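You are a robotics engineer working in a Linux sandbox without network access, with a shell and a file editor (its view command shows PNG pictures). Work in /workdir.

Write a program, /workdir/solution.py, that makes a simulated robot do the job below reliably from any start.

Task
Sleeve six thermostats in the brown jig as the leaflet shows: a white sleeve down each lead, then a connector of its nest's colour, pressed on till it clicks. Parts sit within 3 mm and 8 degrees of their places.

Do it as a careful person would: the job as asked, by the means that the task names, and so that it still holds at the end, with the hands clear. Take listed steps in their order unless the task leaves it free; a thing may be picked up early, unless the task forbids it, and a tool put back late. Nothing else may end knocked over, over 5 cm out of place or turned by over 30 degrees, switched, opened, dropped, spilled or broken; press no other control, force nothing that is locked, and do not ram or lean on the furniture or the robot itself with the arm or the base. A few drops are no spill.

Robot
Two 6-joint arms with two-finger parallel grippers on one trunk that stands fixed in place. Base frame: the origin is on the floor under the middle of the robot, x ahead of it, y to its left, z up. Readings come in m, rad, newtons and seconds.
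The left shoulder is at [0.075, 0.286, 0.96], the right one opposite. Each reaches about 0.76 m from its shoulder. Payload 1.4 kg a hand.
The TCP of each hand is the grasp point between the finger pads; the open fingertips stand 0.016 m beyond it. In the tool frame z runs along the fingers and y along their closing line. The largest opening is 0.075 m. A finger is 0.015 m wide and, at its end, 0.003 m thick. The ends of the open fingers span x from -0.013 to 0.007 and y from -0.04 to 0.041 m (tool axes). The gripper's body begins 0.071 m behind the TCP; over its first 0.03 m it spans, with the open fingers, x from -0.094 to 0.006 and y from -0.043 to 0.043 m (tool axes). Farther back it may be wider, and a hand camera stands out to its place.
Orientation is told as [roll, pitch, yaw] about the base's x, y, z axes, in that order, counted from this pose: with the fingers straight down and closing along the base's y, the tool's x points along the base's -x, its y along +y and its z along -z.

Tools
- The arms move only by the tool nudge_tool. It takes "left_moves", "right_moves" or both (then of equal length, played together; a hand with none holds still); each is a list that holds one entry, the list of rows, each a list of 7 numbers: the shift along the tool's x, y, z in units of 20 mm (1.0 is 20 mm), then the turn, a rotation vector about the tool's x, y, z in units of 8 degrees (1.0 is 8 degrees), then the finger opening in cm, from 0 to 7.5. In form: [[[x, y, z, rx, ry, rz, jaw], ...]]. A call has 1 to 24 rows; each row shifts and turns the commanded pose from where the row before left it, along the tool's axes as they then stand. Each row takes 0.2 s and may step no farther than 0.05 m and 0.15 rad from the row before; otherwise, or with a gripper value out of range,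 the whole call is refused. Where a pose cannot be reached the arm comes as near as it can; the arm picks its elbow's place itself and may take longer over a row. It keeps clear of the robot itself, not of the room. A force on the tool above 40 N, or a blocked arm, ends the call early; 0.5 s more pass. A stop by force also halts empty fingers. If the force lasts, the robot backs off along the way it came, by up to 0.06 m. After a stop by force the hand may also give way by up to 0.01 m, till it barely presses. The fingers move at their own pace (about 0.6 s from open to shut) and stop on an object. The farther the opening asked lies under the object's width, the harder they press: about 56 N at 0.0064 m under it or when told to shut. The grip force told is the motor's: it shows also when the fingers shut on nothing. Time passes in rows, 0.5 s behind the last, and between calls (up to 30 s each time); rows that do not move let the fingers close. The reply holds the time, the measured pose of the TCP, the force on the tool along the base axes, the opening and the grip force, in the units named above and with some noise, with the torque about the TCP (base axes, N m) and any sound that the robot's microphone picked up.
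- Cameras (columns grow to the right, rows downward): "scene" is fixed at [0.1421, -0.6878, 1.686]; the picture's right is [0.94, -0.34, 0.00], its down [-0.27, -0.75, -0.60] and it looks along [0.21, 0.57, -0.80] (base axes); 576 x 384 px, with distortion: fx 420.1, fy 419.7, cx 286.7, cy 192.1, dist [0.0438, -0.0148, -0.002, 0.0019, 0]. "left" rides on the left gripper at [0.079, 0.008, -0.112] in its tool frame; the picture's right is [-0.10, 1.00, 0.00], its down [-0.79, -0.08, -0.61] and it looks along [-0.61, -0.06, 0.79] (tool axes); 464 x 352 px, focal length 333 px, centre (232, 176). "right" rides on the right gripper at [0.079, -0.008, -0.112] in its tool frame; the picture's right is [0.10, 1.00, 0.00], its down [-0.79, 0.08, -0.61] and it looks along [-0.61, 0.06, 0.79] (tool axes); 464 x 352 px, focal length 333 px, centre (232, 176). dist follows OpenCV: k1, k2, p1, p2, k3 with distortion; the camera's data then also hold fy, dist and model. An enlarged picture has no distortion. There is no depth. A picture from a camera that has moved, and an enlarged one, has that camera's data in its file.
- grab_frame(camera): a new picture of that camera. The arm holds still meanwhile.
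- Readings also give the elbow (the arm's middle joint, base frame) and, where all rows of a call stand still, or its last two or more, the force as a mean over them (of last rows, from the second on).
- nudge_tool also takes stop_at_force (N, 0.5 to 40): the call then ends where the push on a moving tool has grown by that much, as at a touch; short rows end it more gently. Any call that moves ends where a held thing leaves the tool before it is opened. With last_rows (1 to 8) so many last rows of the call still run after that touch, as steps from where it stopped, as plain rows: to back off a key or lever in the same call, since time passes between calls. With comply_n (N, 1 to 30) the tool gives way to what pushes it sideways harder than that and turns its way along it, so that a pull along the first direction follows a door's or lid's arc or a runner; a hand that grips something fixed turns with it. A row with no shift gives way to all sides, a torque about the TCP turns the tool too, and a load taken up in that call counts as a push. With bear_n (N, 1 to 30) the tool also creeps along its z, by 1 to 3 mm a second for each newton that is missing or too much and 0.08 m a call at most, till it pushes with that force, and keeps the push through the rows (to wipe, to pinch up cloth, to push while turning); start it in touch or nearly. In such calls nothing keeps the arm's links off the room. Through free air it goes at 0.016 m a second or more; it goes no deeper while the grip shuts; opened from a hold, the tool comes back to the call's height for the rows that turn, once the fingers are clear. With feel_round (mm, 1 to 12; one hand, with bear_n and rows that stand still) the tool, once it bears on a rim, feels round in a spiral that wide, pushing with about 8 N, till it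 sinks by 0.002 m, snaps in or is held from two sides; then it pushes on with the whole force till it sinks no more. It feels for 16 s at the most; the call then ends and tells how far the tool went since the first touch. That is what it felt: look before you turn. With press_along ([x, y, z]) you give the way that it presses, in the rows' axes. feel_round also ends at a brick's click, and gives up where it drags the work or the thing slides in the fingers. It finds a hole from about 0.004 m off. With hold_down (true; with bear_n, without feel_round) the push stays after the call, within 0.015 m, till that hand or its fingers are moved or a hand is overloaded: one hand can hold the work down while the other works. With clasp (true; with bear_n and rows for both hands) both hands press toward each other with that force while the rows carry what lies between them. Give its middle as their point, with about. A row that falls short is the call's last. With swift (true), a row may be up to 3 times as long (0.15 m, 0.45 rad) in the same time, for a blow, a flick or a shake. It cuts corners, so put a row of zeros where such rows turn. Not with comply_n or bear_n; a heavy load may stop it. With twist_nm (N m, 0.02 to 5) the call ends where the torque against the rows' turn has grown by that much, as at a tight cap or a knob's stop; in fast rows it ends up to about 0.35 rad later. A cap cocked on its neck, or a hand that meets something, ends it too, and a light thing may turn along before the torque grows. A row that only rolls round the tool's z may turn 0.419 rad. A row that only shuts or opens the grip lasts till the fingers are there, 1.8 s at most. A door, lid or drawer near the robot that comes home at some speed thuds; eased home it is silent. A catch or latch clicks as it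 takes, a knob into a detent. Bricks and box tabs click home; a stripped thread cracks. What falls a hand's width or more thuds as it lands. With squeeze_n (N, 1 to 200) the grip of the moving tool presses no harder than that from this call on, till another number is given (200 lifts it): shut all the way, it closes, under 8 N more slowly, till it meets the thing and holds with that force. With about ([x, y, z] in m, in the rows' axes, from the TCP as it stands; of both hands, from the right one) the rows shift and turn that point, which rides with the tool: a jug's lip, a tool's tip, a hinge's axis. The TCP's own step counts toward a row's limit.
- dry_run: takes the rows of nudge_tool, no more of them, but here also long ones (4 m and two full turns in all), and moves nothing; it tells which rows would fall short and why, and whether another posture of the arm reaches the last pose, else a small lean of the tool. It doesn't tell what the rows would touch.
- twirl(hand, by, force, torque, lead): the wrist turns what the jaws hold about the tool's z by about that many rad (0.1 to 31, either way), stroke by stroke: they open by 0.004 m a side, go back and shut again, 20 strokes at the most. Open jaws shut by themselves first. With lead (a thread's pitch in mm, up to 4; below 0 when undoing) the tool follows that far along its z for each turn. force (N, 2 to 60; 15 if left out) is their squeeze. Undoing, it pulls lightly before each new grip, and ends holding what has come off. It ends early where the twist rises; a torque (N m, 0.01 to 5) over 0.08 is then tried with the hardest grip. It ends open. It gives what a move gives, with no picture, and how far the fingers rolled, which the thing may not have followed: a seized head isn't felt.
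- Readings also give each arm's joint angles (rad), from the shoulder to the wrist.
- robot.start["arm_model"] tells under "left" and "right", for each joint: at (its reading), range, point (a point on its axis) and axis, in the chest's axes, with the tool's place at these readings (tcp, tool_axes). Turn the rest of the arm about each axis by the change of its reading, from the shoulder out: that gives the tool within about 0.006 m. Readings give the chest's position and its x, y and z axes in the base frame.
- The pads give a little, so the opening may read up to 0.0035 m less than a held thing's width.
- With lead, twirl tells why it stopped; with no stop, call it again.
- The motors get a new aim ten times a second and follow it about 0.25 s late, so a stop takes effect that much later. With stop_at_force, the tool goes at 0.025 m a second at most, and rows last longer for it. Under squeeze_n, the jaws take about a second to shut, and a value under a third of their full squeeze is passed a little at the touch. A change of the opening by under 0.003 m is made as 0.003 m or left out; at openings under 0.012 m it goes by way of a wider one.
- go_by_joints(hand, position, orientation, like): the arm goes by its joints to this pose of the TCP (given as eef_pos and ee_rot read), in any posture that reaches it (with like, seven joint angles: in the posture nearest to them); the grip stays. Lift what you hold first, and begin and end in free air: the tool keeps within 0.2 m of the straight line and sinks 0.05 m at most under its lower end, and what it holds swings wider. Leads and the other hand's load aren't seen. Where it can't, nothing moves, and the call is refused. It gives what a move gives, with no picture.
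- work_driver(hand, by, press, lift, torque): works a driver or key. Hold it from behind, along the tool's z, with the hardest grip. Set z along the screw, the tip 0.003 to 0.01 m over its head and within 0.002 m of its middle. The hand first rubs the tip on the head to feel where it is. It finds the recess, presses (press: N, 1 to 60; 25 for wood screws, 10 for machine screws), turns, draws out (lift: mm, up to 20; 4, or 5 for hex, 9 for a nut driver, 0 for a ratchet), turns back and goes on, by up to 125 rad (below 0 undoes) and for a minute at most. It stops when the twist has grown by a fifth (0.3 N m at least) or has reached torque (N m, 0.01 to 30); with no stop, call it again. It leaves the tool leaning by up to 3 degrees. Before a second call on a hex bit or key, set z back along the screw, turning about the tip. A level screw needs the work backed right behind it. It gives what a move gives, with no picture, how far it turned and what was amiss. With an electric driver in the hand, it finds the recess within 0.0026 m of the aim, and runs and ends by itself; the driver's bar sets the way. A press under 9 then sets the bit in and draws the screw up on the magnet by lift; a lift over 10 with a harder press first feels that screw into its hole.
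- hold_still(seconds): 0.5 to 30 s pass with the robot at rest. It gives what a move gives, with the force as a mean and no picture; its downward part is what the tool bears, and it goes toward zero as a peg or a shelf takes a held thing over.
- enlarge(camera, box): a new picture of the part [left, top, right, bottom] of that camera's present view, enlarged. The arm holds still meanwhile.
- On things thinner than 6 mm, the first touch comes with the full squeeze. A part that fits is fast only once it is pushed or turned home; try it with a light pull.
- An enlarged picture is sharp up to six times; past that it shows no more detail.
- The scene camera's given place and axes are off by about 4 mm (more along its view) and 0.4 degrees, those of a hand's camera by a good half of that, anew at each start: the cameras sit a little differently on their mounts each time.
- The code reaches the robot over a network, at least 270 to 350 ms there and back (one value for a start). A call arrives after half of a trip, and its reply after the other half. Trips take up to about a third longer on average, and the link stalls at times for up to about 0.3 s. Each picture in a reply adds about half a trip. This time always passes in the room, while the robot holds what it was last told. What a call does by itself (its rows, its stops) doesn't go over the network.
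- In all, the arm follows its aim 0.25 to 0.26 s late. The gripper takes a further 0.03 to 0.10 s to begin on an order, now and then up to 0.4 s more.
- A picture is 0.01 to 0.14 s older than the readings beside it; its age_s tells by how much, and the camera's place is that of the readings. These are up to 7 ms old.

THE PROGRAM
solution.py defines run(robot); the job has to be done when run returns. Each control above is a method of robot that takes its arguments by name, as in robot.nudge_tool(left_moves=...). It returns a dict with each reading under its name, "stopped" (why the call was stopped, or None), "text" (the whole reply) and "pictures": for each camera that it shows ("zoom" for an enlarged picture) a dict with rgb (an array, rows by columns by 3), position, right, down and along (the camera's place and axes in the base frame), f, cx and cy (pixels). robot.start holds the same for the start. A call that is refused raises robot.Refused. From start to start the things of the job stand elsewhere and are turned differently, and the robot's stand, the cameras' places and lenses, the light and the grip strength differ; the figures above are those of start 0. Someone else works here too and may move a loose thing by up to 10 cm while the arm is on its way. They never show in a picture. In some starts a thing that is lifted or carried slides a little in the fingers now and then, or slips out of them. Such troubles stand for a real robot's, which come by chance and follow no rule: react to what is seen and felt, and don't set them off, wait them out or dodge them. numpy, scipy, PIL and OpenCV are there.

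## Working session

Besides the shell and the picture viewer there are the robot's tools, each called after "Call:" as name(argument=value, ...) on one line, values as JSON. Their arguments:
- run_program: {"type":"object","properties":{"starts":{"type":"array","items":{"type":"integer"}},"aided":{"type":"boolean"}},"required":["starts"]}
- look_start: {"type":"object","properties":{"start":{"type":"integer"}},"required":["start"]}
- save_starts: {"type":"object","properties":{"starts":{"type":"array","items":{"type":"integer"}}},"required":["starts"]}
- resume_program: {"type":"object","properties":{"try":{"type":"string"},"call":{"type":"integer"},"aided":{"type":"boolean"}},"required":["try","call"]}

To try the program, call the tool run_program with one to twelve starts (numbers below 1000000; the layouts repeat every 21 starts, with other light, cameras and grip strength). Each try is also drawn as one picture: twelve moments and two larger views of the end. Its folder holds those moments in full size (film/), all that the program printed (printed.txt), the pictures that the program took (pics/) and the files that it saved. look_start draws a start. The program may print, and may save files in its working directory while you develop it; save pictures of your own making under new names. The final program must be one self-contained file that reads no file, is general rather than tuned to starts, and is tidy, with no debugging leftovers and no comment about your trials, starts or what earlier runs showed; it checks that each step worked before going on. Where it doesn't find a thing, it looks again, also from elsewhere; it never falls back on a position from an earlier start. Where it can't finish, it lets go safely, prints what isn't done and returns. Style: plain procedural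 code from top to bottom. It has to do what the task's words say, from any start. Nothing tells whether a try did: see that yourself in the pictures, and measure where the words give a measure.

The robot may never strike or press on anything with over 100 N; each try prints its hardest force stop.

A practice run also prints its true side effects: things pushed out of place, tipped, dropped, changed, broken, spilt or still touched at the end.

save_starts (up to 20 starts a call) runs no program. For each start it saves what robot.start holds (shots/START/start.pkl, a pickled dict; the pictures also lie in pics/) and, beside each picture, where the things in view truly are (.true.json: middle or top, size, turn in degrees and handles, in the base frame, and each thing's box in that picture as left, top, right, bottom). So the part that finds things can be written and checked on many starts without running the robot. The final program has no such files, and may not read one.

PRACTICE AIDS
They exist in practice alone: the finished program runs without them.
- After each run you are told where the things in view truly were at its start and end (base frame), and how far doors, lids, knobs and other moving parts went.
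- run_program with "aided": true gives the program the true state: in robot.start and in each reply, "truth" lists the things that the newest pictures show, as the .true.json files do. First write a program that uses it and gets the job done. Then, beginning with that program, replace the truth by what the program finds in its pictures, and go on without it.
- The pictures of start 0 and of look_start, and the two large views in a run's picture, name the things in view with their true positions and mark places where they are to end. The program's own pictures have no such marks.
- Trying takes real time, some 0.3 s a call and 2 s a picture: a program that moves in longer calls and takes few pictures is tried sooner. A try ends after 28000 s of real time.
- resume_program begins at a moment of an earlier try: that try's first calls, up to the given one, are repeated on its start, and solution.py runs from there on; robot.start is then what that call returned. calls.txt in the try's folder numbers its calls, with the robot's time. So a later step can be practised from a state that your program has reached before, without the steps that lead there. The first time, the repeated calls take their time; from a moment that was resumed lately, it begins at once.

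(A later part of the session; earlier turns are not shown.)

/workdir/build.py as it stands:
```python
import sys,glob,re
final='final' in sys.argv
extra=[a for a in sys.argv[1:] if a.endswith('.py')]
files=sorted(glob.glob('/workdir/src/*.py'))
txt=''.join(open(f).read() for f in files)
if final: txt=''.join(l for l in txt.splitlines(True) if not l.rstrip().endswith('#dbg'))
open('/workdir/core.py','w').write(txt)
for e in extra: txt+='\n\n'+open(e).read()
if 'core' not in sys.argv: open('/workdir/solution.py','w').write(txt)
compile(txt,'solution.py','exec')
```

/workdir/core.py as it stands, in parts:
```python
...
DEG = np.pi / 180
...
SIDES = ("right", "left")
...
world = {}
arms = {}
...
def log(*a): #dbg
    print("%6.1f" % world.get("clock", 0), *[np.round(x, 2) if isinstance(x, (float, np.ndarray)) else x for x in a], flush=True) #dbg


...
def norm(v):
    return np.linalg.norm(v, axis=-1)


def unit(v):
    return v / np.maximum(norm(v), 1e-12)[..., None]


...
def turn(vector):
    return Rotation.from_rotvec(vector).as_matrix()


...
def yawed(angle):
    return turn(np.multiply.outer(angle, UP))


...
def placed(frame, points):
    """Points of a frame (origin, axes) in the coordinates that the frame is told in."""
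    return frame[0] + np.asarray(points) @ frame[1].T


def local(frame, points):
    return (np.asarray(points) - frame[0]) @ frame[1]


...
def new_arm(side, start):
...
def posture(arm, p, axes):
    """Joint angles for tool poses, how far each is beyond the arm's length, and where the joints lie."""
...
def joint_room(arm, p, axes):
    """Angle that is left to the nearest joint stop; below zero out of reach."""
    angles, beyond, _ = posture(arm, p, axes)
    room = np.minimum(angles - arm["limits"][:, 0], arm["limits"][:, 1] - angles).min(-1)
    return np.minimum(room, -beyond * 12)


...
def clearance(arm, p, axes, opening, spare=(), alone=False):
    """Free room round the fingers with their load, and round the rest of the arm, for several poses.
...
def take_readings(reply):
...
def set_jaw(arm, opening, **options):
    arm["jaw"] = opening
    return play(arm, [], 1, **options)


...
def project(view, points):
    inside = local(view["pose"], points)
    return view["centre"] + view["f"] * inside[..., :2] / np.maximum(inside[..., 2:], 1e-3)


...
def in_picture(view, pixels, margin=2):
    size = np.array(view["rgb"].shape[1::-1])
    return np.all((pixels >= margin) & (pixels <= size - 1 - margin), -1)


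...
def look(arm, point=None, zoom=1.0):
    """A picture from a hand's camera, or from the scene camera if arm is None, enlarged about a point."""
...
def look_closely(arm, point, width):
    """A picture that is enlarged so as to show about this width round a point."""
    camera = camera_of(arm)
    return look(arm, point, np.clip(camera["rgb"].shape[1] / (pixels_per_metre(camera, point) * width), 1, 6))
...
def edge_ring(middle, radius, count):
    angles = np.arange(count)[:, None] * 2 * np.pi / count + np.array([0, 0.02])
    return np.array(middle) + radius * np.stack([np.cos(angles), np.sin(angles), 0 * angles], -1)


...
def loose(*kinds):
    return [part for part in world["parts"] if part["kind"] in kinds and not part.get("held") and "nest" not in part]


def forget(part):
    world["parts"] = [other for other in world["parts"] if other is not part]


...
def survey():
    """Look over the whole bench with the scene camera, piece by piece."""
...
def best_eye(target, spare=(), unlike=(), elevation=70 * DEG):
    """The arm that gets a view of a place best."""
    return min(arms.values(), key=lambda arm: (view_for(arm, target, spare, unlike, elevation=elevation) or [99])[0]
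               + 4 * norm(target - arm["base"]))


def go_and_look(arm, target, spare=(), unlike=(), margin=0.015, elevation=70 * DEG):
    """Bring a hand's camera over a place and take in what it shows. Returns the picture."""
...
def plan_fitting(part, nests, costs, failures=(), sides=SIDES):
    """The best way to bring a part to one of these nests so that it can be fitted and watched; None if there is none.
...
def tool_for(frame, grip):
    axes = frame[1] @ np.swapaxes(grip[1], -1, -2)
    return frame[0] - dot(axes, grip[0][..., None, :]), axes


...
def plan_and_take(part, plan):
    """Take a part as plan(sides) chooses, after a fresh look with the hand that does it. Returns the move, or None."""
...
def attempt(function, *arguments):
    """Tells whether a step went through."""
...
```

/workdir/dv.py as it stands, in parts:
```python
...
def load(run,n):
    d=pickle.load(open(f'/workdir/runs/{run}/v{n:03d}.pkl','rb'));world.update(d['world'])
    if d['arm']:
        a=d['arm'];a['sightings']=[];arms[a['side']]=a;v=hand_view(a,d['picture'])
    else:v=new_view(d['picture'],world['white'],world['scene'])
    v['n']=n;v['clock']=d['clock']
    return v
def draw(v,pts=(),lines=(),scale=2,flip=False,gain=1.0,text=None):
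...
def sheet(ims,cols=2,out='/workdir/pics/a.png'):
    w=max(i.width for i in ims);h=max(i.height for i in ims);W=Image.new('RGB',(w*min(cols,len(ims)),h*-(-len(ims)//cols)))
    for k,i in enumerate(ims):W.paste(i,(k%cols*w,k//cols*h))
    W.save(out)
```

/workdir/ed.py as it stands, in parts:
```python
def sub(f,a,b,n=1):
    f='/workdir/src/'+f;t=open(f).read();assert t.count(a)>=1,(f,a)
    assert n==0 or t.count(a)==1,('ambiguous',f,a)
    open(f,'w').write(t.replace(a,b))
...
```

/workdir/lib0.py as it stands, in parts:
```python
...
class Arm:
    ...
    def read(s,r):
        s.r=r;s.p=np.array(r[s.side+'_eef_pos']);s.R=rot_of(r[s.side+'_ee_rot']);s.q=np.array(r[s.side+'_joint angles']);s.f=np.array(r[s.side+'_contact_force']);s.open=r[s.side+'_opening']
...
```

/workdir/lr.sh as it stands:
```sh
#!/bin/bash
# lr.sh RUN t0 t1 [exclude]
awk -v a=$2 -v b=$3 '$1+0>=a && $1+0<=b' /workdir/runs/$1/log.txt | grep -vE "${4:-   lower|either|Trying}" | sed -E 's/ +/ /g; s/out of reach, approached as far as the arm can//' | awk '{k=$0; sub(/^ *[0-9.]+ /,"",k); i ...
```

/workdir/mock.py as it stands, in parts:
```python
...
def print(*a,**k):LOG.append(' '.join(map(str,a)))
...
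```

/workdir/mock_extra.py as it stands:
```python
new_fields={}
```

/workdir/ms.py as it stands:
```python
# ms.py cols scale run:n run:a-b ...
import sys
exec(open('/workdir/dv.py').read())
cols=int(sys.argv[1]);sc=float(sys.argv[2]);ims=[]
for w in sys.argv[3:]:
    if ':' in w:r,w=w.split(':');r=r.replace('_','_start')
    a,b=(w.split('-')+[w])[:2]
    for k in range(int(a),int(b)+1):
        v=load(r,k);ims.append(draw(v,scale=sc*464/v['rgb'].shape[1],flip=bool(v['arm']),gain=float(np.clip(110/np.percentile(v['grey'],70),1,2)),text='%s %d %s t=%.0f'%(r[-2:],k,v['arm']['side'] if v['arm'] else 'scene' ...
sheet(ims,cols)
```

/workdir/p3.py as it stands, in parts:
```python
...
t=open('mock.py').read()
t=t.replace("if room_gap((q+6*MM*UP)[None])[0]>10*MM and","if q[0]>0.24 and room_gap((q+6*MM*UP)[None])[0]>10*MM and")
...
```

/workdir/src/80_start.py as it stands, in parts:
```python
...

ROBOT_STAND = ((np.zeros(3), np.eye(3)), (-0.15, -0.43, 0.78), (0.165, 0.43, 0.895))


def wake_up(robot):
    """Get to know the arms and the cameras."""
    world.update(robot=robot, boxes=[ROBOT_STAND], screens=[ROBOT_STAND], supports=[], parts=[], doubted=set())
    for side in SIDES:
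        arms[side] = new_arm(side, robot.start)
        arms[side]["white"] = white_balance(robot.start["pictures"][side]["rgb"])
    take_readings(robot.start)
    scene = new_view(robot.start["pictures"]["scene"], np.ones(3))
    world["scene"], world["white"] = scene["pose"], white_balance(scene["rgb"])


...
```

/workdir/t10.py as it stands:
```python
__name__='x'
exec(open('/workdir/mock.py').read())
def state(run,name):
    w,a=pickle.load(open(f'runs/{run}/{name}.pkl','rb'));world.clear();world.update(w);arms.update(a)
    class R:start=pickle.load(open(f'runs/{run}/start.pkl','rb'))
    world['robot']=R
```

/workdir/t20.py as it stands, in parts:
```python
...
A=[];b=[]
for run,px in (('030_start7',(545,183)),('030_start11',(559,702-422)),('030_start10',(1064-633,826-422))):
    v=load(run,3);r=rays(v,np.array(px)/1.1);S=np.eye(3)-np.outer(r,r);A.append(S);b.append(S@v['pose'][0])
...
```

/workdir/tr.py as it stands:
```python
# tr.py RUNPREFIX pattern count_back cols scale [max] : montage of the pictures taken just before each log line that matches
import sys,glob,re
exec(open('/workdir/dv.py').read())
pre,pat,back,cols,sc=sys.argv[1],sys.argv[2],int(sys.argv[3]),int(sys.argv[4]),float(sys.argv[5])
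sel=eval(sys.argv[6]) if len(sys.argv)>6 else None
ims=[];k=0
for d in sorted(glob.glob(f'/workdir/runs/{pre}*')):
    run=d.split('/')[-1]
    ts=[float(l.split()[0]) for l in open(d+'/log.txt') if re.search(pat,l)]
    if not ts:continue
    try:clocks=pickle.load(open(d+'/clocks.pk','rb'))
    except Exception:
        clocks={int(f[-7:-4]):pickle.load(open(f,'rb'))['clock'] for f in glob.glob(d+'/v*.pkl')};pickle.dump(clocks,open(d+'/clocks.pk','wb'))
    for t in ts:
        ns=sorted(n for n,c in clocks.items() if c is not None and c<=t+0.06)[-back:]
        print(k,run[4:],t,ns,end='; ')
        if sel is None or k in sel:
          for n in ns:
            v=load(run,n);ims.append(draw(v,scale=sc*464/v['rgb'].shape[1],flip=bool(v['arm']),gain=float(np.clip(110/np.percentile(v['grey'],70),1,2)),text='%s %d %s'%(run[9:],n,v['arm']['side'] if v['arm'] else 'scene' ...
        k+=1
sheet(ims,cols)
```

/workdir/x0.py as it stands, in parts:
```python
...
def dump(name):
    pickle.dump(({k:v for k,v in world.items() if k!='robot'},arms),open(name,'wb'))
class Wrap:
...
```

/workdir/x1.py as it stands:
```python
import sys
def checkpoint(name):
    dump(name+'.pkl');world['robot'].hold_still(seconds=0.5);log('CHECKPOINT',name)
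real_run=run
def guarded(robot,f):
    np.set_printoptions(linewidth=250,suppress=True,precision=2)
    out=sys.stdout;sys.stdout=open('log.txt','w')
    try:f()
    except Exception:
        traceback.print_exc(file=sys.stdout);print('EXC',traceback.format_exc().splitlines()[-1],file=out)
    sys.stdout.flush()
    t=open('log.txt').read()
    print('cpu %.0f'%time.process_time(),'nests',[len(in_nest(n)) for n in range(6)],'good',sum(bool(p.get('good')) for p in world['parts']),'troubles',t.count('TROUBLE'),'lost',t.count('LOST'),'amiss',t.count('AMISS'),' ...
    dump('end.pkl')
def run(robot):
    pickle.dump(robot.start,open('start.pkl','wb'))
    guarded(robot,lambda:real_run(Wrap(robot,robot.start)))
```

```bash
cd /workdir && for s in 0:1632 10:1662 10:2053 12:2055 12:2431; do r=${s%:*}; t=${s#*:}; echo == $s; W=110 N=14 ./lr.sh 030_start$r $((t-60)) $((t-14)) "lower|either|hardest|   lead| over |foot|verify|held|touch|shut|FIT|TAKE|line up" | cut -d' ' -f3- ; done
```

```text
== 0:1632
lead? [ 0.92 -1.85 -1.94]
228 7.0 [ 0.17 -0.66 -4.06] [-0.09 0.28 0. ] 0.87 [-2. 1.9 5.9] 26.55
229 11.0 [ 1.73 -1.24 -5.48] [-0.21 0.69 0. ] 0.87 [-1.4 2.1 9.5] 48.06
230 15.0 [ 3.76 -1.48 -6.19] [-0.6 1.94 0. ] 0.87 [-1.4 1.1 15.8] 70.21
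== 10:1662
lead? [ 1.64 -1.8 -2.03]
232 7.0 [ 0.57 -0.63 -4.09] [-0.49 0.45 0. ] 0.76 [ 0. -1.6 3.5] 23.83
233 11.0 [ 3.59 -0.93 -6.19] [-0.32 0.3 0. ] 0.75 [-2.1 -0.8 10.2] 43.23
234 15.0 [ 4.59 -1.54 -6.96] [-0.45 0.42 0. ] 0.76 [-1. 1.1 15.6] 63.14
235 19.0 [ 9.26 -2.5 -6.14] [ 0.6 -0.56 0. ] 0.76 [-2.1 0.9 19.8] 83.12
== 10:2053
lead? [ 0.47 -0.23 -2.45]
294 7.0 [-0.25 1.01 -5.57] [-0.51 0.48 0. ] 0.8 [-1.5 0.4 4.9] 23.31
295 11.0 [ 3.16 0.18 -8.12] [-0.99 0.92 0. ] 0.8 [-1.9 1.3 9.5] 44.81
296 15.0 [ 7.57 -2.69 -7.81] [-1.52 1.41 0. ] 0.8 [-2.4 2.4 13.8] 69.91
== 12:2055
lead? [ 0.75 -0.92 -3.31]
278 7.0 [-0.04 -0.01 -6.77] [-0.48 0.75 0. ] 0.86 [-0.1 -0.6 7.2] 24.91
279 11.0 [ 3.21 -0.84 -8.11] [-0.61 0.96 0. ] 0.86 [-2.3 1.4 11.1] 47.31
280 15.0 [ 5.49 -1.98 -9.86] [-0.84 1.31 0. ] 0.86 [-1.8 1. 14.4] 69.41
== 12:2431
lead? [ 0.57 -0.27 -1.68]
332 7.0 [ 0.38 0.25 -3.12] [-0.36 0.56 0. ] 0.85 [-1. 1.2 4.3] 27.51
333 11.0 [ 3.11 -1.22 -4.95] [-0.25 0.4 0. ] 0.88 [-2.3 2.3 10.6] 49.93
334 15.0 [ 5.71 -2.6 -5.24] [-0.78 1.22 0. ] 0.88 [-0.7 2.9 16.8] 75.7
```

```bash
cd /workdir && for r in 5 14 10; do echo "== $r"; grep -aE "TROUBLE|LOST|SEARCH|AMISS|ASIDE|CHECKP|gone|Not done" runs/030_start$r/log.txt | sed -E 's/ +/ /g' | cut -c1-90 | awk '{k=$0; sub(/^ *[0-9.]+ /,"",k); if(k!=p)print; p=k}' | head -40; done
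```

```text
== 5
 70.5 gone thermostat yellow [398. 19.96 747. ]
 81.1 CHECKPOINT thermostat
 94.7 gone connector blue [ 502.68 -254.47 758.5 ]
 121.5 ASIDE connector [ 365.52 -133.69 747.5 ]
 188.2 ASIDE connector [330.94 -43.53 747.5 ]
 245.5 ASIDE connector [ 294.9 -268.37 747.5 ]
 463.3 TROUBLE in fit: the thermostat did not go into its nest
 603.0 TROUBLE in fit: the thermostat in the hand could not be made out
 803.1 ASIDE thermostat [401.77 146.14 740. ]
1044.7 CHECKPOINT sleeve
1212.9 TROUBLE in fit: the sleeve did not go onto the lead
1216.0 TROUBLE: the sleeve could not be fitted
1216.0 ASIDE sleeve [ 574.99 -313.8 747. ]
1643.6 TROUBLE: the sleeve is not between the fingers
1722.6 SEARCH sleeve
1869.0 CHECKPOINT connector
2229.3 TROUBLE in fit: no second camera can see the lead
2239.6 TROUBLE: the connector could not be fitted
2239.6 ASIDE connector [ 365.11 -223.69 747.5 ]
2506.2 gone thermostat yellow [564.82 -95.47 747. ]
Not done: nest 2: sleeve missing; nest 2: connector missing
== 14
 65.9 gone connector yellow [ 521.93 -416.01 744.5 ]
 73.3 CHECKPOINT thermostat
 95.9 gone thermostat yellow [ 518.15 -366.04 767. ]
 116.3 TROUBLE: the connector is not between the fingers
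 159.4 TROUBLE: the fingers came down on top of the connector
 213.5 ASIDE connector [ 375.65 -225.76 747.5 ]
 268.1 ASIDE connector [ 300.64 -179.44 747.5 ]
 323.4 ASIDE connector [ 375.63 -135.76 747.5 ]
 350.3 gone thermostat yellow [640.95 109.1 747. ]
 353.8 gone thermostat yellow [550.07 167.82 747. ]
 383.8 ASIDE connector [375.61 -45.76 747.5 ]
 790.3 ASIDE thermostat [375.58 99.24 740. ]
 986.7 CHECKPOINT sleeve
1410.3 gone thermostat yellow [ 498.29 -344.4 767. ]
1495.7 CHECKPOINT connector
1525.9 TROUBLE: the fingers did not close on the connector
1813.8 gone thermostat yellow [ 506.97 -370.62 767. ]
2067.2 TROUBLE: the fingers did not close on the connector
2085.8 gone connector blue [537.52 -41.9 745.46]
2085.8 TROUBLE: a connector is no longer where it was
2105.2 gone connector blue [552.94 -74.62 744.5 ]
2105.2 TROUBLE: a connector is no longer where it was
2105.2 SEARCH connector
2142.4 gone connector blue [553.47 -75.33 744.5 ]
2142.4 TROUBLE: a connector is no longer where it was
2142.4 SEARCH connector
2179.4 gone connector blue [553.23 -75.34 744.5 ]
2179.4 TROUBLE: a connector is no longer where it was
2179.4 SEARCH connector
2216.9 gone connector blue [553.57 -75.75 744.5 ]
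2216.9 TROUBLE: a connector is no longer where it was
2216.9 SEARCH connector
2254.2 gone connector blue [553.1 -75.18 744.5 ]
2254.2 TROUBLE: a connector is no longer where it was
2254.2 SEARCH connector
2291.2 gone connector blue [553.44 -75.27 744.5 ]
2291.2 TROUBLE: a connector is no longer where it was
2291.2 SEARCH connector
2328.2 gone connector blue [553.43 -75.36 744.5 ]
2328.2 TROUBLE: a connector is no longer where it was
== 10
 73.1 CHECKPOINT thermostat
 90.0 gone thermostat yellow [543.66 343.11 747. ]
 90.0 gone thermostat yellow [500.97 413.04 747. ]
 131.5 ASIDE connector [330.85 -79.99 747.5 ]
 467.9 ASIDE thermostat [556.91 242.92 740. ]
 770.0 CHECKPOINT sleeve
1293.3 TROUBLE in fit: the sleeve did not go onto the lead
1343.2 CHECKPOINT connector
1425.3 TROUBLE in fit: a part slipped out of the right hand
1426.8 TROUBLE: a part slipped out of the right hand
1426.8 LOST connector [467.13 67.81 868.68]
1662.8 AMISS connector 1 [np.False_, np.False_, np.False_]
1761.8 TROUBLE in fit: the lead does not show
1780.3 TROUBLE: the connector could not be fitted
1780.3 ASIDE connector [379.81 13.55 747.5 ]
2053.5 AMISS connector 2 [np.False_, np.False_, np.False_]
2094.0 TROUBLE: the connector is not between the fingers
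2271.3 SEARCH connector
2358.2 gone thermostat yellow [546.06 -21.15 747. ]
2423.5 gone thermostat yellow [546.35 -19.92 747. ]
2427.1 gone thermostat yellow [591.47 53.38 747. ]
2449.6 gone thermostat yellow [574.53 -9.41 747. ]
Not done: nest 6: connector missing
```

```bash
cd /workdir && W=130 N=50 ./lr.sh 030_start5 1180 1217 "either|hardest" | awk '/lower/{c++; if(c%3)next}1'; W=130 N=30 ./lr.sh 030_start14 2040 2110 "hardest"; python3 tr.py 030_start5 "sleeve did not go onto" 6 6 0.46; cp pics/a.png pics/b.png; python3 tr.py 030_start14 "no longer where|did not close" 3 6 0.46 "(0,1,2,3)"; python3 -c "
from PIL import Image
a=Image.open('/workdir/pics/b.png');b=Image.open('/workdir/pics/a.png');W=Image.new('RGB',(max(a.width,b.width),a.height+b.height));W.paste(a,(0,0));W.paste(b,(0,a.height));W.save('/workdir/pics/a.png')"
```

```text
1186.0 lead 176 -0.39 0.83 end True 0.17 0.69
1186.0 over 176 part -2.06 0.1 -0.08 0.71
1186.0 over 177 part -0.13 2.22 1.07 0.85
1186.0 foot [ 0.97 -2.37 3.61] [0.23 1.03]
1192.1 lead 178 2.21 0.8 end True -2.6 0.62
1192.1 over 178 part -2.48 -2.35 -0.1 0.67
1192.1 over 179 part -0.41 -0.04 -0.12 0.85
1192.1 foot [ 2.41 -1.91 2.17] [ 0.1 -0.06]
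1198.2 lead 180 2.35 0.78 end True 1.53 0.55
1198.2 over 180 part 0.01 4.69 -0.37 0.62
1198.2 over 181 part 0.43 -0.11 -0.19 0.83
1198.2 foot [1.28 0.48 6.71] [ 0.08 -0.57]
1207.9 lower [-1.52 -0.04 1.07] 1.91 [-4.3 -0.8 -1. ]
1211.7 lower [ 0.86 0.21 -0.9 ] 4.41 [4.6 0.5 6.2]
1212.9 lead 182 3.33 0.77 end False 0.0 0
1212.9 over 182 part 4.27 -6.01 1.45 0.65
1212.9 over 183 part 0.31 0.29 0.14 0.84
1212.9 foot [-3.29 3.48 -3.06] [-1.28 0.7 ]
1212.9 on lead? [-3.29 3.48 -3.06]
1212.9 TROUBLE in fit: the sleeve did not go onto the lead
1216.0 TROUBLE: the sleeve could not be fitted
1216.0 ASIDE sleeve [ 574.99 -313.8 747. ]
2040.3 either [307] connector [0.98 0.95] [1.13 0.95]
2040.3 examined connector blue [537.7 -44.42 744.5 ] 53.23 0.0 0.98
2040.3 TAKE connector blue left cost 5.81 pitch -22.5 grip [-15.67 6.98 20.47] 20.0
2049.3 either [308] connector [0.77 0.76] [0.92 0.79]
2049.3 line up 308 [ 0.51 2.2 -0.28] 0.77
2054.9 lower [-0.3 -0.14 3.89] -0.76 [-4.5 1.1 0.9]
2056.1 lower [ 0.22 -0.09 3.07] -0.06 [-6.3 2.9 2.5]
2057.4 lower [ 0.79 -0.49 1.85] 0.24 [-6.8 3.2 1.4]
2058.6 lower [ 0.3 -1.34 1.74] 1.64 [ 4.7 -0.9 1.8]
2059.8 lower [ 0.03 -1.53 1.46] 2.84 [ 2.3 -0.4 3.1]
2061.1 lower [-0.88 -2.6 1.46] 4.34 [ 5.5 -1.4 3. ]
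2061.1 touch [-0.47 0.16 1.24]
2066.0 shut connector 0.0
2067.2 TROUBLE: the fingers did not close on the connector
2085.8 gone connector blue [537.52 -41.9 745.46]
2085.8 TROUBLE: a connector is no longer where it was
2088.7 either [311] connector [0.93 0.88] [1.08 0.88]
2088.7 examined connector blue [552.94 -74.62 744.5 ] 77.68 0.0 0.93
2105.2 gone connector blue [552.94 -74.62 744.5 ]
2105.2 TROUBLE: a connector is no longer where it was
2105.2 SEARCH connector
0 start5 1212.9 [178, 179, 180, 181, 182, 183]; Traceback (most recent call last):
  File "/workdir/tr.py", line 9, in <module>
    ts=[float(l.split()[0]) for l in open(d+'/log.txt') if re.search(pat,l)]
        ~~~~~^^^^^^^^^^^^^^
ValueError: could not convert string to float: 'A'
```

View /workdir/pics/a.png

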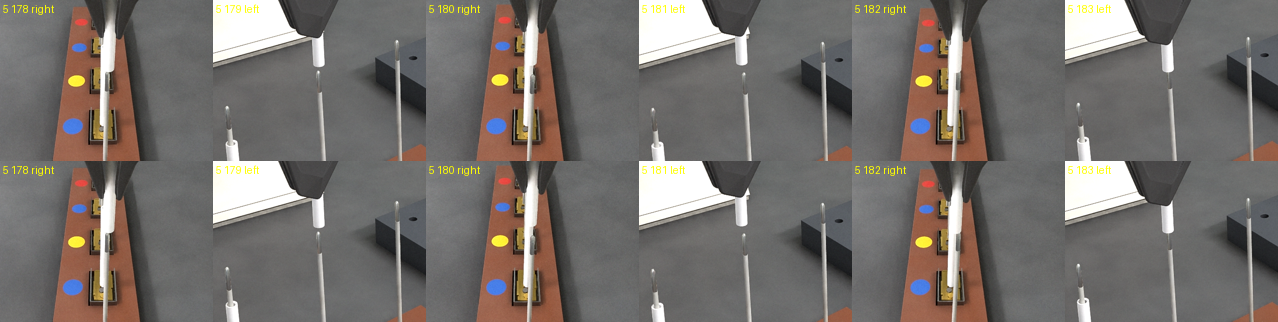

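```bash
cd /workdir && sed -i "s/if re.search(pat,l)\]/if re.search(pat,l) and l[0]!='A']/" tr.py && python3 ms.py 4 0.69 030_14:306-313 && W=130 N=30 ./lr.sh 030_start14 1495 1530 "hardest|either"
```

```text
1495.7 verify sleeve 221 0.9 0.64
1495.7 VERIFIED sleeve 0 [np.True_]
1495.7 CHECKPOINT connector
1501.5 examined connector blue [539.32 -37.11 744.5 ] 57.25 0.0 0.98
1501.5 TAKE connector blue left cost 3.49 pitch -22.5 grip [-15.67 6.98 20.47] 20.0
1510.5 line up 224 [-0.22 2.03 -0.39] 0.98
1513.6 lower [ 0.28 -0.57 4.51] -0.17 [-2.2 1.1 1.8]
1514.8 lower [-0.14 -0.37 3.22] 0.03 [ 0.5 -1.3 1. ]
1516.0 lower [-0.39 -0.24 2.04] 0.33 [-1.4 0.5 1.1]
1517.3 lower [-0.85 -0.84 1.83] 1.63 [-5.3 3. 2.2]
1518.5 lower [-1.22 -1.35 1.45] 2.73 [-6.7 4. 4.1]
1519.7 lower [-1.47 -1.75 1.08] 3.83 [-7.4 4. 5.3]
1519.7 touch [-0.33 0.09 0.86]
1524.7 shut connector 0.0
1525.9 TROUBLE: the fingers did not close on the connector
```

View /workdir/pics/a.png

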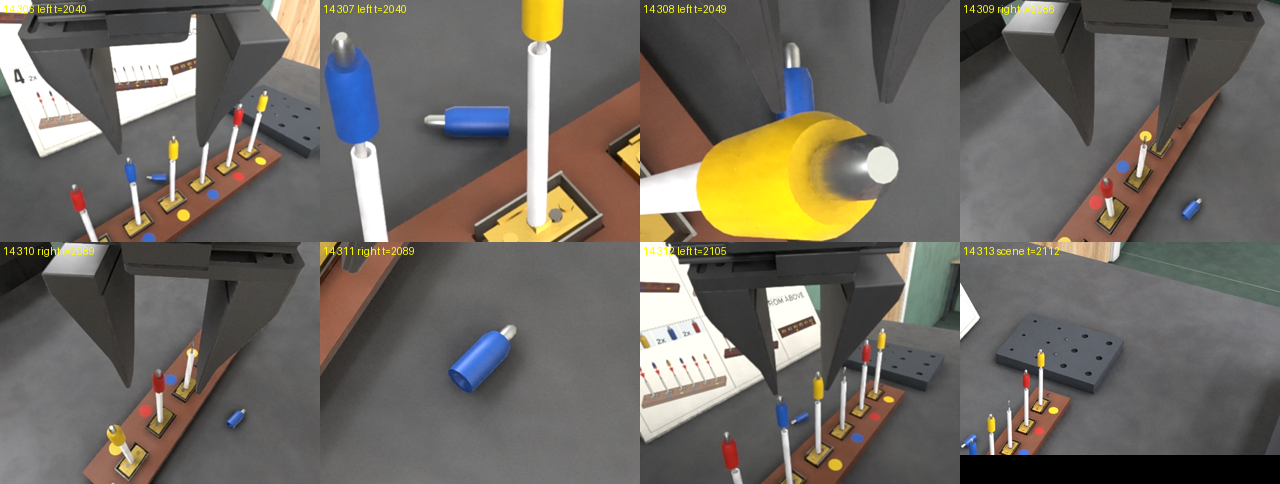

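```bash
cd /workdir && python3 - <<'E'
exec(open('dv.py').read())
import glob
run='030_start10';clocks=pickle.load(open(f'runs/{run}/clocks.pk','rb'))
P=np.array([0.690,0.060,0.745]);ims=[]
for n in sorted(clocks):
    if clocks[n] and 2271<clocks[n]<2400:
        v=load(run,n);px=project(v,P)
        if in_picture(v,px) and len(ims)<6:ims.append(draw(v,lines=[(edge_ring(P,0.02,20)[:,0],'lime')],scale=0.9*464/v['rgb'].shape[1],flip=bool(v['arm'])))
print(local(world['jig'],P),world['screens'][1], local(world['screens'][1][0],P))
sheet(ims,3)
E
```

```text
[ 0.2   0.02 -0.01] ((array([ 0.71, -0.01,  0.74]), array([[ 0.86,  0.11,  0.49],
       [-0.1 ,  0.99, -0.06],
       [-0.49,  0.  ,  0.87]])), (-0.004, -0.2155, 0), (0.2, 0.2155, 0.309)) [-0.02  0.07 -0.01]
```

View /workdir/pics/a.png

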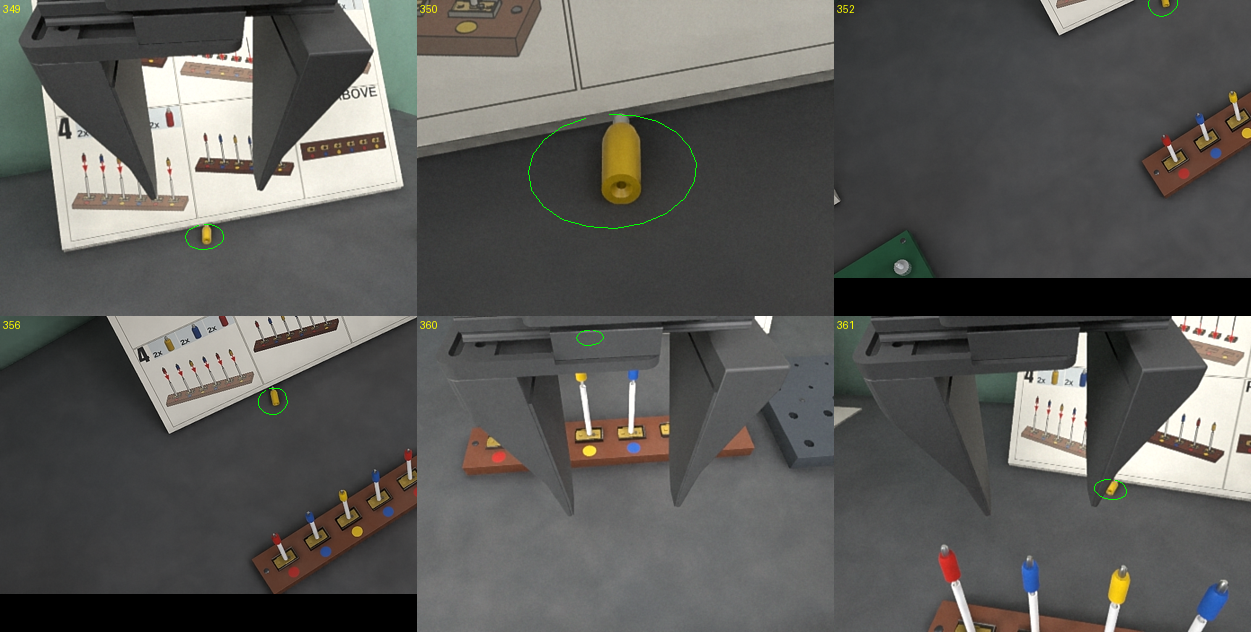

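```bash
cd /workdir && W=130 N=24 ./lr.sh 030_start10 2075 2110 "hardest|either|lower"; W=130 N=12 ./lr.sh 030_start10 2215 2272 "hardest|either|lower"; cat t13.py; cat mock.py | head -150
```

```text
2081.7 verify connector 306 [ 0. -0.01 2.49] 0.0 0.95 True
2081.7 VERIFIED connector 2 [np.True_]
2086.3 examined connector yellow [687.04 57.2 750. ] 6.43 1.0 0.83
2086.3 TAKE connector yellow left cost 1.98 pitch 47.5 grip [ 0. 0. 17.] 29.0
2094.0 line up 309 [-0.97 -0.21 -4.45] 0.38
2094.0 TROUBLE: the connector is not between the fingers
2105.3 examined connector red [372.27 17.59 744.5 ] 138.96 0.0 0.95
2219.8 examined connector yellow [692.78 56.01 744.5 ] -20.67 -0.0 0.96
2225.6 examined connector yellow [687.43 58.35 750. ] 8.45 1.0 0.85
2231.3 examined connector yellow [692.37 56.46 744.5 ] -20.8 -0.0 0.97
2237.1 examined connector yellow [685.97 59.1 750. ] -10.19 1.0 0.84
2242.9 examined connector yellow [692.62 55.7 744.5 ] -20.9 -0.0 0.96
2248.6 examined connector yellow [687.28 58.03 750. ] 12.66 1.0 0.85
2254.3 examined connector yellow [692.32 56.46 744.5 ] -21.01 -0.0 0.96
2259.9 examined connector yellow [685.86 59.07 750. ] -7.76 1.0 0.85
2265.6 examined connector yellow [692.03 56.04 744.5 ] -21.14 -0.0 0.96
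2271.3 examined connector yellow [686.66 58.82 750. ] -10.12 1.0 0.85
2271.3 SEARCH connector
exec(open('/workdir/t10.py').read())
for s in map(int,sys.argv[1:]):
    load_layout(s);w,a=pickle.load(open(f'mocklog/{s}.pkl','rb'));world.update(w);arms.update(a)
    print_(s,'jig',world['jig'][0],'holder',local(world['jig'],world['holder'][0])*1000,'leaflet',local(world['jig'],world['screens'][1][0][0])*1000)
    for p in loose(*KINDS):
        print_('  ',p['kind'],p.get('colour'),middle_of(p)*1000,local(world['jig'],middle_of(p))*1000,np.round(heading(p['frame'][1][:,2 if not stands(p) else 0])/DEG),p.get('fails'),p.get('moves'),p.get('hitches'),nests_for(p))
        if 'hole' in p:continue
        P,A,c,w=grasps(p,False)
        for arm in arms.values():
            r=joint_room(arm,P,A);ok=np.flatnonzero(r>0.06)
            n,f=clearance(arm,P[ok]+2*MM*UP,A[ok],0.014,[p],True) if len(ok) else (np.zeros(1),np.zeros(1))
            print_('     ',arm['side'],len(P),'reach',len(ok),'best room %.2f'%r.max(),'near ok',(n>1.2*MM).sum(),'far ok',(f>4*MM).sum(),'both',((n>1.2*MM)&(f>4*MM)).sum(),'%.1f'%(f.max()*1000))
# mock.py layouts... : kinematic dry run of the whole job
import sys,os
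os.environ['OMP_NUM_THREADS']='1';os.environ['OPENBLAS_NUM_THREADS']='1'
exec(open('/workdir/core.py').read())
np.set_printoptions(linewidth=250,suppress=True,precision=2)
LOG=[]
def log(*a):
    LOG.append(' '.join(['%6.1f'%world.get('clock',0)]+[str(np.round(x,2)) if isinstance(x,(float,np.ndarray)) else str(x) for x in a]))
def play(arm,poses,rest=0,**o):
    if poses:arm['aim']=arm['reading']=poses[-1]
    arm['opening']=arm['jaw'] if arm['jaw']>0 else arm['opening']
    world['clock']+=0.2*(len(poses)+rest)+0.9
    if poses and joint_room(arm,*poses[-1])<-0.02:log('REACH',arm['side'],joint_room(arm,*poses[-1]))
    return dict(stopped=None,text='')
def look(arm,point=None,zoom=1.0):
    world['clock']+=0.6
    return dict(camera_of(arm),arm=arm,n=0,free=np.ones((352,464),np.float32))
def locate_camera(view,doubt=0):
    view['arm']['sightings']=[0]*min(len(view['arm']['sightings'])+1,5);return True
update_parts=lambda view:None
parts_in=lambda view,colours=None:[dict(kind=p['kind'],colour=p['colour'],frame=p['frame']) for p in loose('thermostat','connector') if p['colour'] in colours]
unhidden=lambda view,part:view
fit_either_way=lambda views,part,ways,reach=0:(part['frame'],0.9,0.1)
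fit_part=lambda views,part,ways,reach=0:(part['frame'],0.9)
find_rod=lambda *a:(0,0,0.9)
find_end=lambda *a:(0,0,0.9)
fit_level=lambda view,edges,x,*a:(x,0.9)
def examine(arm,part):
    go_and_look(arm,middle_of(part),[part]);part.update(examined=arm['side'],sights=[])
    if part['kind']=='connector' and near_a_step(middle_of(part)):go_and_look(arm,middle_of(part),[part],[unit(middle_of(part)-camera_of(arm)['pose'][0])])
def lower(arm,point,goal,drop,pace=0):
    z=placed(tool_pose(arm),point)[2]
    if goal[2]<TABLE+0.07:drop=min(drop,z-goal[2])
    step(arm,-drop*UP);world['clock']+=6
    return False
real_grasp=grasp
def grasp(part,move):
    real=globals()['set_jaw']
    def sj(arm,o,**k):
        arm['jaw']=o;arm['opening']=o or move['width']
    globals()['set_jaw']=sj
    try:real_grasp(part,move)
    finally:globals()['set_jaw']=real
def press(arm,watcher,part,nest,*a):
    step(arm,-6*MM*UP);world['clock']+=25;return True
checkpoint=lambda name:log('CHECKPOINT',name)
print_=print
def print(*a,**k):LOG.append(' '.join(map(str,a)))
exec(open('/workdir/mock_extra.py').read())
def load_layout(s):
    w,a,st=pickle.loads(pickle.load(open('/workdir/layouts.pkl','rb'))[s%100])
    class R:start=st;Refused=KeyError
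    world.clear();world.update(w,robot=R,clock=0,doubted=set());arms.clear();arms.update(a)
    rng=np.random.default_rng(s)
    world['colours']=list(rng.permutation(['red','blue','yellow']*2))
    if len(loose('thermostat'))<6:world['parts'].append(dict(kind='thermostat',colour='yellow',frame=(placed(world['jig'],(-0.12,0.3,-0.014)),np.eye(3)),detail=1000))
    for c in COLOURS:
        while sum(p['colour']==c for p in loose('connector'))<2:
            q=placed(world['jig'],(rng.uniform(-0.15,0.13),rng.uniform(-0.35,0.1),TABLE-JIG_TOP+4.5*MM))
            if q[0]>0.24 and room_gap((q+6*MM*UP)[None])[0]>10*MM and min(box_gap(q,*b) for b in world['boxes'])>0.018 and min(norm(flat(middle_of(p)-q)) for p in world['parts'])>0.035:
                Rr=yawed(rng.uniform(0,6.3))@LYING;world['parts'].append(dict(kind='connector',colour=c,frame=(q-Rr@MIDDLES['connector'],Rr),detail=1000))
    for arm in arms.values():
        arm['aim']=arm['reading']=parked_pose(arm,0.9);arm['parked']=0.9;arm['sightings']=[0,0,0];arm['follow']=0
        for k,v in new_fields.items():arm.setdefault(k,v)
if __name__=='__main__':
  for s in map(int,sys.argv[1:]):
    if s%100==4:continue
    load_layout(s);LOG.clear();t0=time.process_time()
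    try:do_job();stand_back();report()
    except Exception:LOG.append(traceback.format_exc());print_('EXC',traceback.format_exc().splitlines()[-3:])
    open(f'/workdir/mocklog/{s}.txt','w').write('\n'.join(LOG)+'\n')
    pickle.dump(({k:v for k,v in world.items() if k!='robot'},arms),open(f'/workdir/mocklog/{s}.pkl','wb'))
    T='\n'.join(LOG);import re,collections
    c=collections.Counter(re.sub(r'^.*?TROUBLE:? ?','',l)[:60] for l in LOG if 'TROUBLE' in l)
    print_(s,'nests',''.join(str(len(in_nest(n))) for n in range(6)),'t %.0f cpu %.0f'%(world['clock'],time.process_time()-t0),'aside',T.count('ASIDE'),'reach',T.count('REACH'),'amiss',T.count('AMISS'),dict(c),flush=True)
```

```bash
cd /workdir && awk '$2>2066 && $2<2088' runs/030_start7/calls.txt | tr '\n' ';'; grep -a "TEXT" runs/030_start7/log.txt | awk '$1>2060 && $1<2088' | grep -v "\['hardest" | cut -c1-220
```

```text
1231 2066.6 s nudge_tool;1232 2067.8 s nudge_tool;1233 2068.1 s enlarge;1234 2068.6 s enlarge;1235 2070.6 s nudge_tool;1236 2070.9 s enlarge;1237 2072.3 s nudge_tool;1238 2072.7 s enlarge;1239 2074.4 s nudge_tool;1240 2075.5 s nudge_tool;1241 2076.7 s nudge_tool;1242 2077.9 s nudge_tool;1243 2079.1 s nudge_tool;1244 2081.8 s nudge_tool;1245 2085.8 s nudge_tool;1246 2086.2 s grab_frame;1247 2086.7 s enlarge;2070.6    TEXT nudge_tool ['right hand out of reach, approached as far as the arm can: row 2 (row 2: joint 4 at its end (1 is at the shoulder); short by 0.004 m and 0.035 rad)', 'heard: snap', 'hardest press of base, tru
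2074.4    TEXT nudge_tool ['right hand out of reach, approached as far as the arm can: row 1 (row 1: joint 4 at its end (1 is at the shoulder); short by 0.004 m and 0.07 rad)', 'hardest press of base, trunk or arm so far
```

```bash
cd /workdir && cat > x5.py <<'E'
def run(robot):
    np.set_printoptions(linewidth=250,suppress=True,precision=3)
    st=pickle.load(open('/workdir/runs/030_start7/start.pkl','rb'))
    for side in SIDES: arms[side]=new_arm(side,st)
    take_readings(robot.start)
    a=arms['right'];print(posture(a,*a['reading'])[0]/DEG,a['reading'][0],a['force'])
    def shot(n):
        for c in ('left','right'):
            r=robot.grab_frame(camera=c);cv2.imwrite('%s%d.png'%(c,n),r['pictures'][c]['rgb'][::-1,::-1,::-1])
            if c=='right':print([(t['name'][-9:],t['centre'],t['tilt']) for t in r['truth'] if norm(np.array(t['centre'][:2])-(0.395,-0.291))<0.03])
    shot(0)
    robot.nudge_tool(right_moves=[[[0,0,0,0,0,0,2.5]]]);shot(1)
E
python3 build.py x0.py x1.py x5.py
```

```text
(no output)
```

Call:
resume_program(try="030_start7", call=1242, aided=true)

```text
start 7: the program ran to its end; ended at 2067 s after 5 calls; force stops 3, the hardest at 42 N; side effects: none; picture: runs/033_start7/film.png
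truly, at the start (base frame, m): stiff-lead thermostat middle [0.29, -0.164, 0.787], turned 11.0 degrees; short sleeve middle [0.264, -0.495, 0.777], turned -135.0 degrees; stiff-lead thermostat middle [0.537, -0.147, 0.787], turned 94.0 degrees; short sleeve middle [0.235, -0.525, 0.777], turned -135.0 degrees; stiff-lead thermostat middle [0.456, -0.055, 0.787], turned 6.0 degrees; short sleeve middle [0.205, -0.554, 0.777], turned -135.0 degrees; stiff-lead thermostat middle [0.583, -0.271, 0.787], turned 112.0 degrees; short sleeve middle [0.296, -0.526, 0.777], turned -135.0 degrees; stiff-lead thermostat middle [0.64, -0.006, 0.787], turned 114.0 degrees; short sleeve middle [0.266, -0.556, 0.777], turned -135.0 degrees; stiff-lead thermostat middle [0.516, 0.013, 0.787], turned 106.0 degrees; short sleeve middle [0.236, -0.585, 0.777], turned -135.0 degrees; red connector middle [0.434, -0.234, 0.759], turned -176.0 degrees; blue connector middle [0.19, -0.577, 0.745], turned -44.0 degrees; yellow connector middle [0.389, -0.37, 0.745], turned -105.0 degrees; blue connector middle [0.219, -0.298, 0.745], turned 141.0 degrees
truly, at the end (base frame, m): stiff-lead thermostat middle [0.362, -0.325, 0.796], turned -135.0 degrees; short sleeve middle [0.429, -0.256, 0.791], turned -105.0 degrees; stiff-lead thermostat middle [0.464, -0.223, 0.796], turned -135.0 degrees; short sleeve middle [0.464, -0.223, 0.791], turned -125.0 degrees; stiff-lead thermostat middle [0.328, -0.358, 0.796], turned -135.0 degrees; short sleeve middle [0.211, -0.555, 0.793], turned 67.0 degrees; stiff-lead thermostat middle [0.395, -0.291, 0.796], turned -135.0 degrees; short sleeve middle [0.396, -0.292, 0.791], turned -130.0 degrees; stiff-lead thermostat middle [0.293, -0.393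, 0.796], turned -135.0 degrees; short sleeve middle [0.362, -0.325, 0.791], turned -153.0 degrees; stiff-lead thermostat middle [0.43, -0.257, 0.796], turned -135.0 degrees; short sleeve middle [0.328, -0.358, 0.791], turned 42.0 degrees; red connector middle [0.456, -0.338, 0.745], turned -11.0 degrees; yellow connector middle [0.339, -0.279, 0.744], turned -39.0 degrees; blue connector middle [0.455, -0.365, 0.744], turned 67.0 degrees; red connector middle [0.462, -0.418, 0.745], turned 27.0 degrees
[ 35.541  36.398 142.218 -69.917 -83.389  18.119] [ 0.375 -0.276  0.846] [-0.6  1.   1.4]
[('hermostat', [0.395, -0.291, 0.796], 0), ('rt sleeve', [0.396, -0.292, 0.791], 0)]
[('hermostat', [0.395, -0.291, 0.796], 0), ('rt sleeve', [0.396, -0.292, 0.791], 0)]
```

```bash
cd /workdir && cp -r src src_bak2 && cat > x5.py <<'E'
def job(robot):
    wake_up(Wrap(robot,robot.start))
    steps = [(calibrate_hand, arm) for arm in arms.values()] + [(find_bench,), (survey,)] + [(true_up, arm) for arm in arms.values()]
    for one in steps:attempt(*one)
    rng=np.random.default_rng(int(world['jig'][0][0]*1e4))
    def drop(part):
        if not plan_and_take(part,lambda sides:plan_fitting(part,[2,3],np.zeros(6),sides=sides)):return
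        arm=arms[part['held']]
        for _ in range(200):
            T=placed(world['jig'],(rng.uniform(-0.12,0.08),rng.uniform(-0.25,0.15),rng.uniform(0.11,0.13)))
            R=yawed(rng.uniform(0,6.3))@turn([rng.normal()*0.15,0,0])
            pose=tool_for((T,R),part['grip'])
            if joint_room(arm,*pose)>0.1 and min(clearance(arm,*pose,0.02,alone=True))>0.01 and attempt(travel,arm,*pose):break
        arm['load']=None;forget(part);set_jaw(arm,0.04);r=robot.hold_still(seconds=2)
    for part in sorted(loose('thermostat'),key=by_the_jig)[:4]+loose('sleeve')[:4]:attempt(drop,part)
    log('DROPPED');dump('dropped.pkl')
    survey()
    T={}
    for side in (None,):
        for x in (-0.2,0,0.2):
            look(None,placed(world['jig'],(0,x,0)),2)
            for t in world['robot'].last.get('truth',[]):T[t['name'],tuple(t['centre'])]=t
    lying=[t for t in T.values() if ('sleeve' in t['name'] or 'thermostat' in t['name']) and t['tilt']>20 and 'leaflet' not in t['name']]
    pickle.dump(list(T.values()),open('truth.pk','wb'))
    for t in lying:
        log('LYING',t)
        P=np.array(t['centre']);arm=best_eye(P);sights=[]
        for k in range(2):
            try:v=go_and_look(arm,P,(),sights)
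            except Trouble:continue
            w=look_closely(arm,P,0.16);sights.append(unit(P-v['pose'][0]));log('  views',v['n'],w['n'])
    checkpoint('lying')
def run(robot):
    pickle.dump(robot.start,open('start.pkl','wb'))
    guarded(robot,lambda:job(robot))
E
python3 - <<'E'
exec(open('/workdir/ed.py').read())
sub('src/80_start.py','''ROBOT_STAND = ((np.zeros(3), np.eye(3)), (-0.15, -0.43, 0.78), (0.165, 0.43, 0.895))
''','''# The robot's own body: the plate that the arms stand on, the pole between them, and the head.
ROBOT_BODY = [((np.zeros(3), np.eye(3)), low, high) for low, high in (
    ((-0.15, -0.43, 0.78), (0.165, 0.43, 0.895)), ((-0.12, -0.05, 0.85), (0.025, 0.05, 1.5)), ((-0.2, -0.12, 1.45), (0.06, 0.12, 1.6)))]
''')
sub('src/80_start.py','boxes=[ROBOT_STAND], screens=[ROBOT_STAND]','boxes=list(ROBOT_BODY), screens=ROBOT_BODY[:1]')
E
cat ed.py; python3 build.py x0.py x1.py x5.py
```

```text
def sub(f,a,b,n=1):
    f='/workdir/src/'+f;t=open(f).read();assert t.count(a)>=1,(f,a)
    assert n==0 or t.count(a)==1,('ambiguous',f,a)
    open(f,'w').write(t.replace(a,b))
def cut(f,name,new):
    import re
    f='/workdir/src/'+f;t=open(f).read();m=re.search(r'^def '+name+r'\(.*?(?=^\n\n\S|\Z)',t,re.S|re.M);assert m,name
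    open(f,'w').write(t[:m.start()]+new.strip('\n')+'\n'+t[m.end():] if new else t[:m.start()]+t[m.end()+2:])Traceback (most recent call last):
  File "<stdin>", line 2, in <module>
  File "<string>", line 2, in sub
FileNotFoundError: [Errno 2] No such file or directory: '/workdir/src/src/80_start.py'
```

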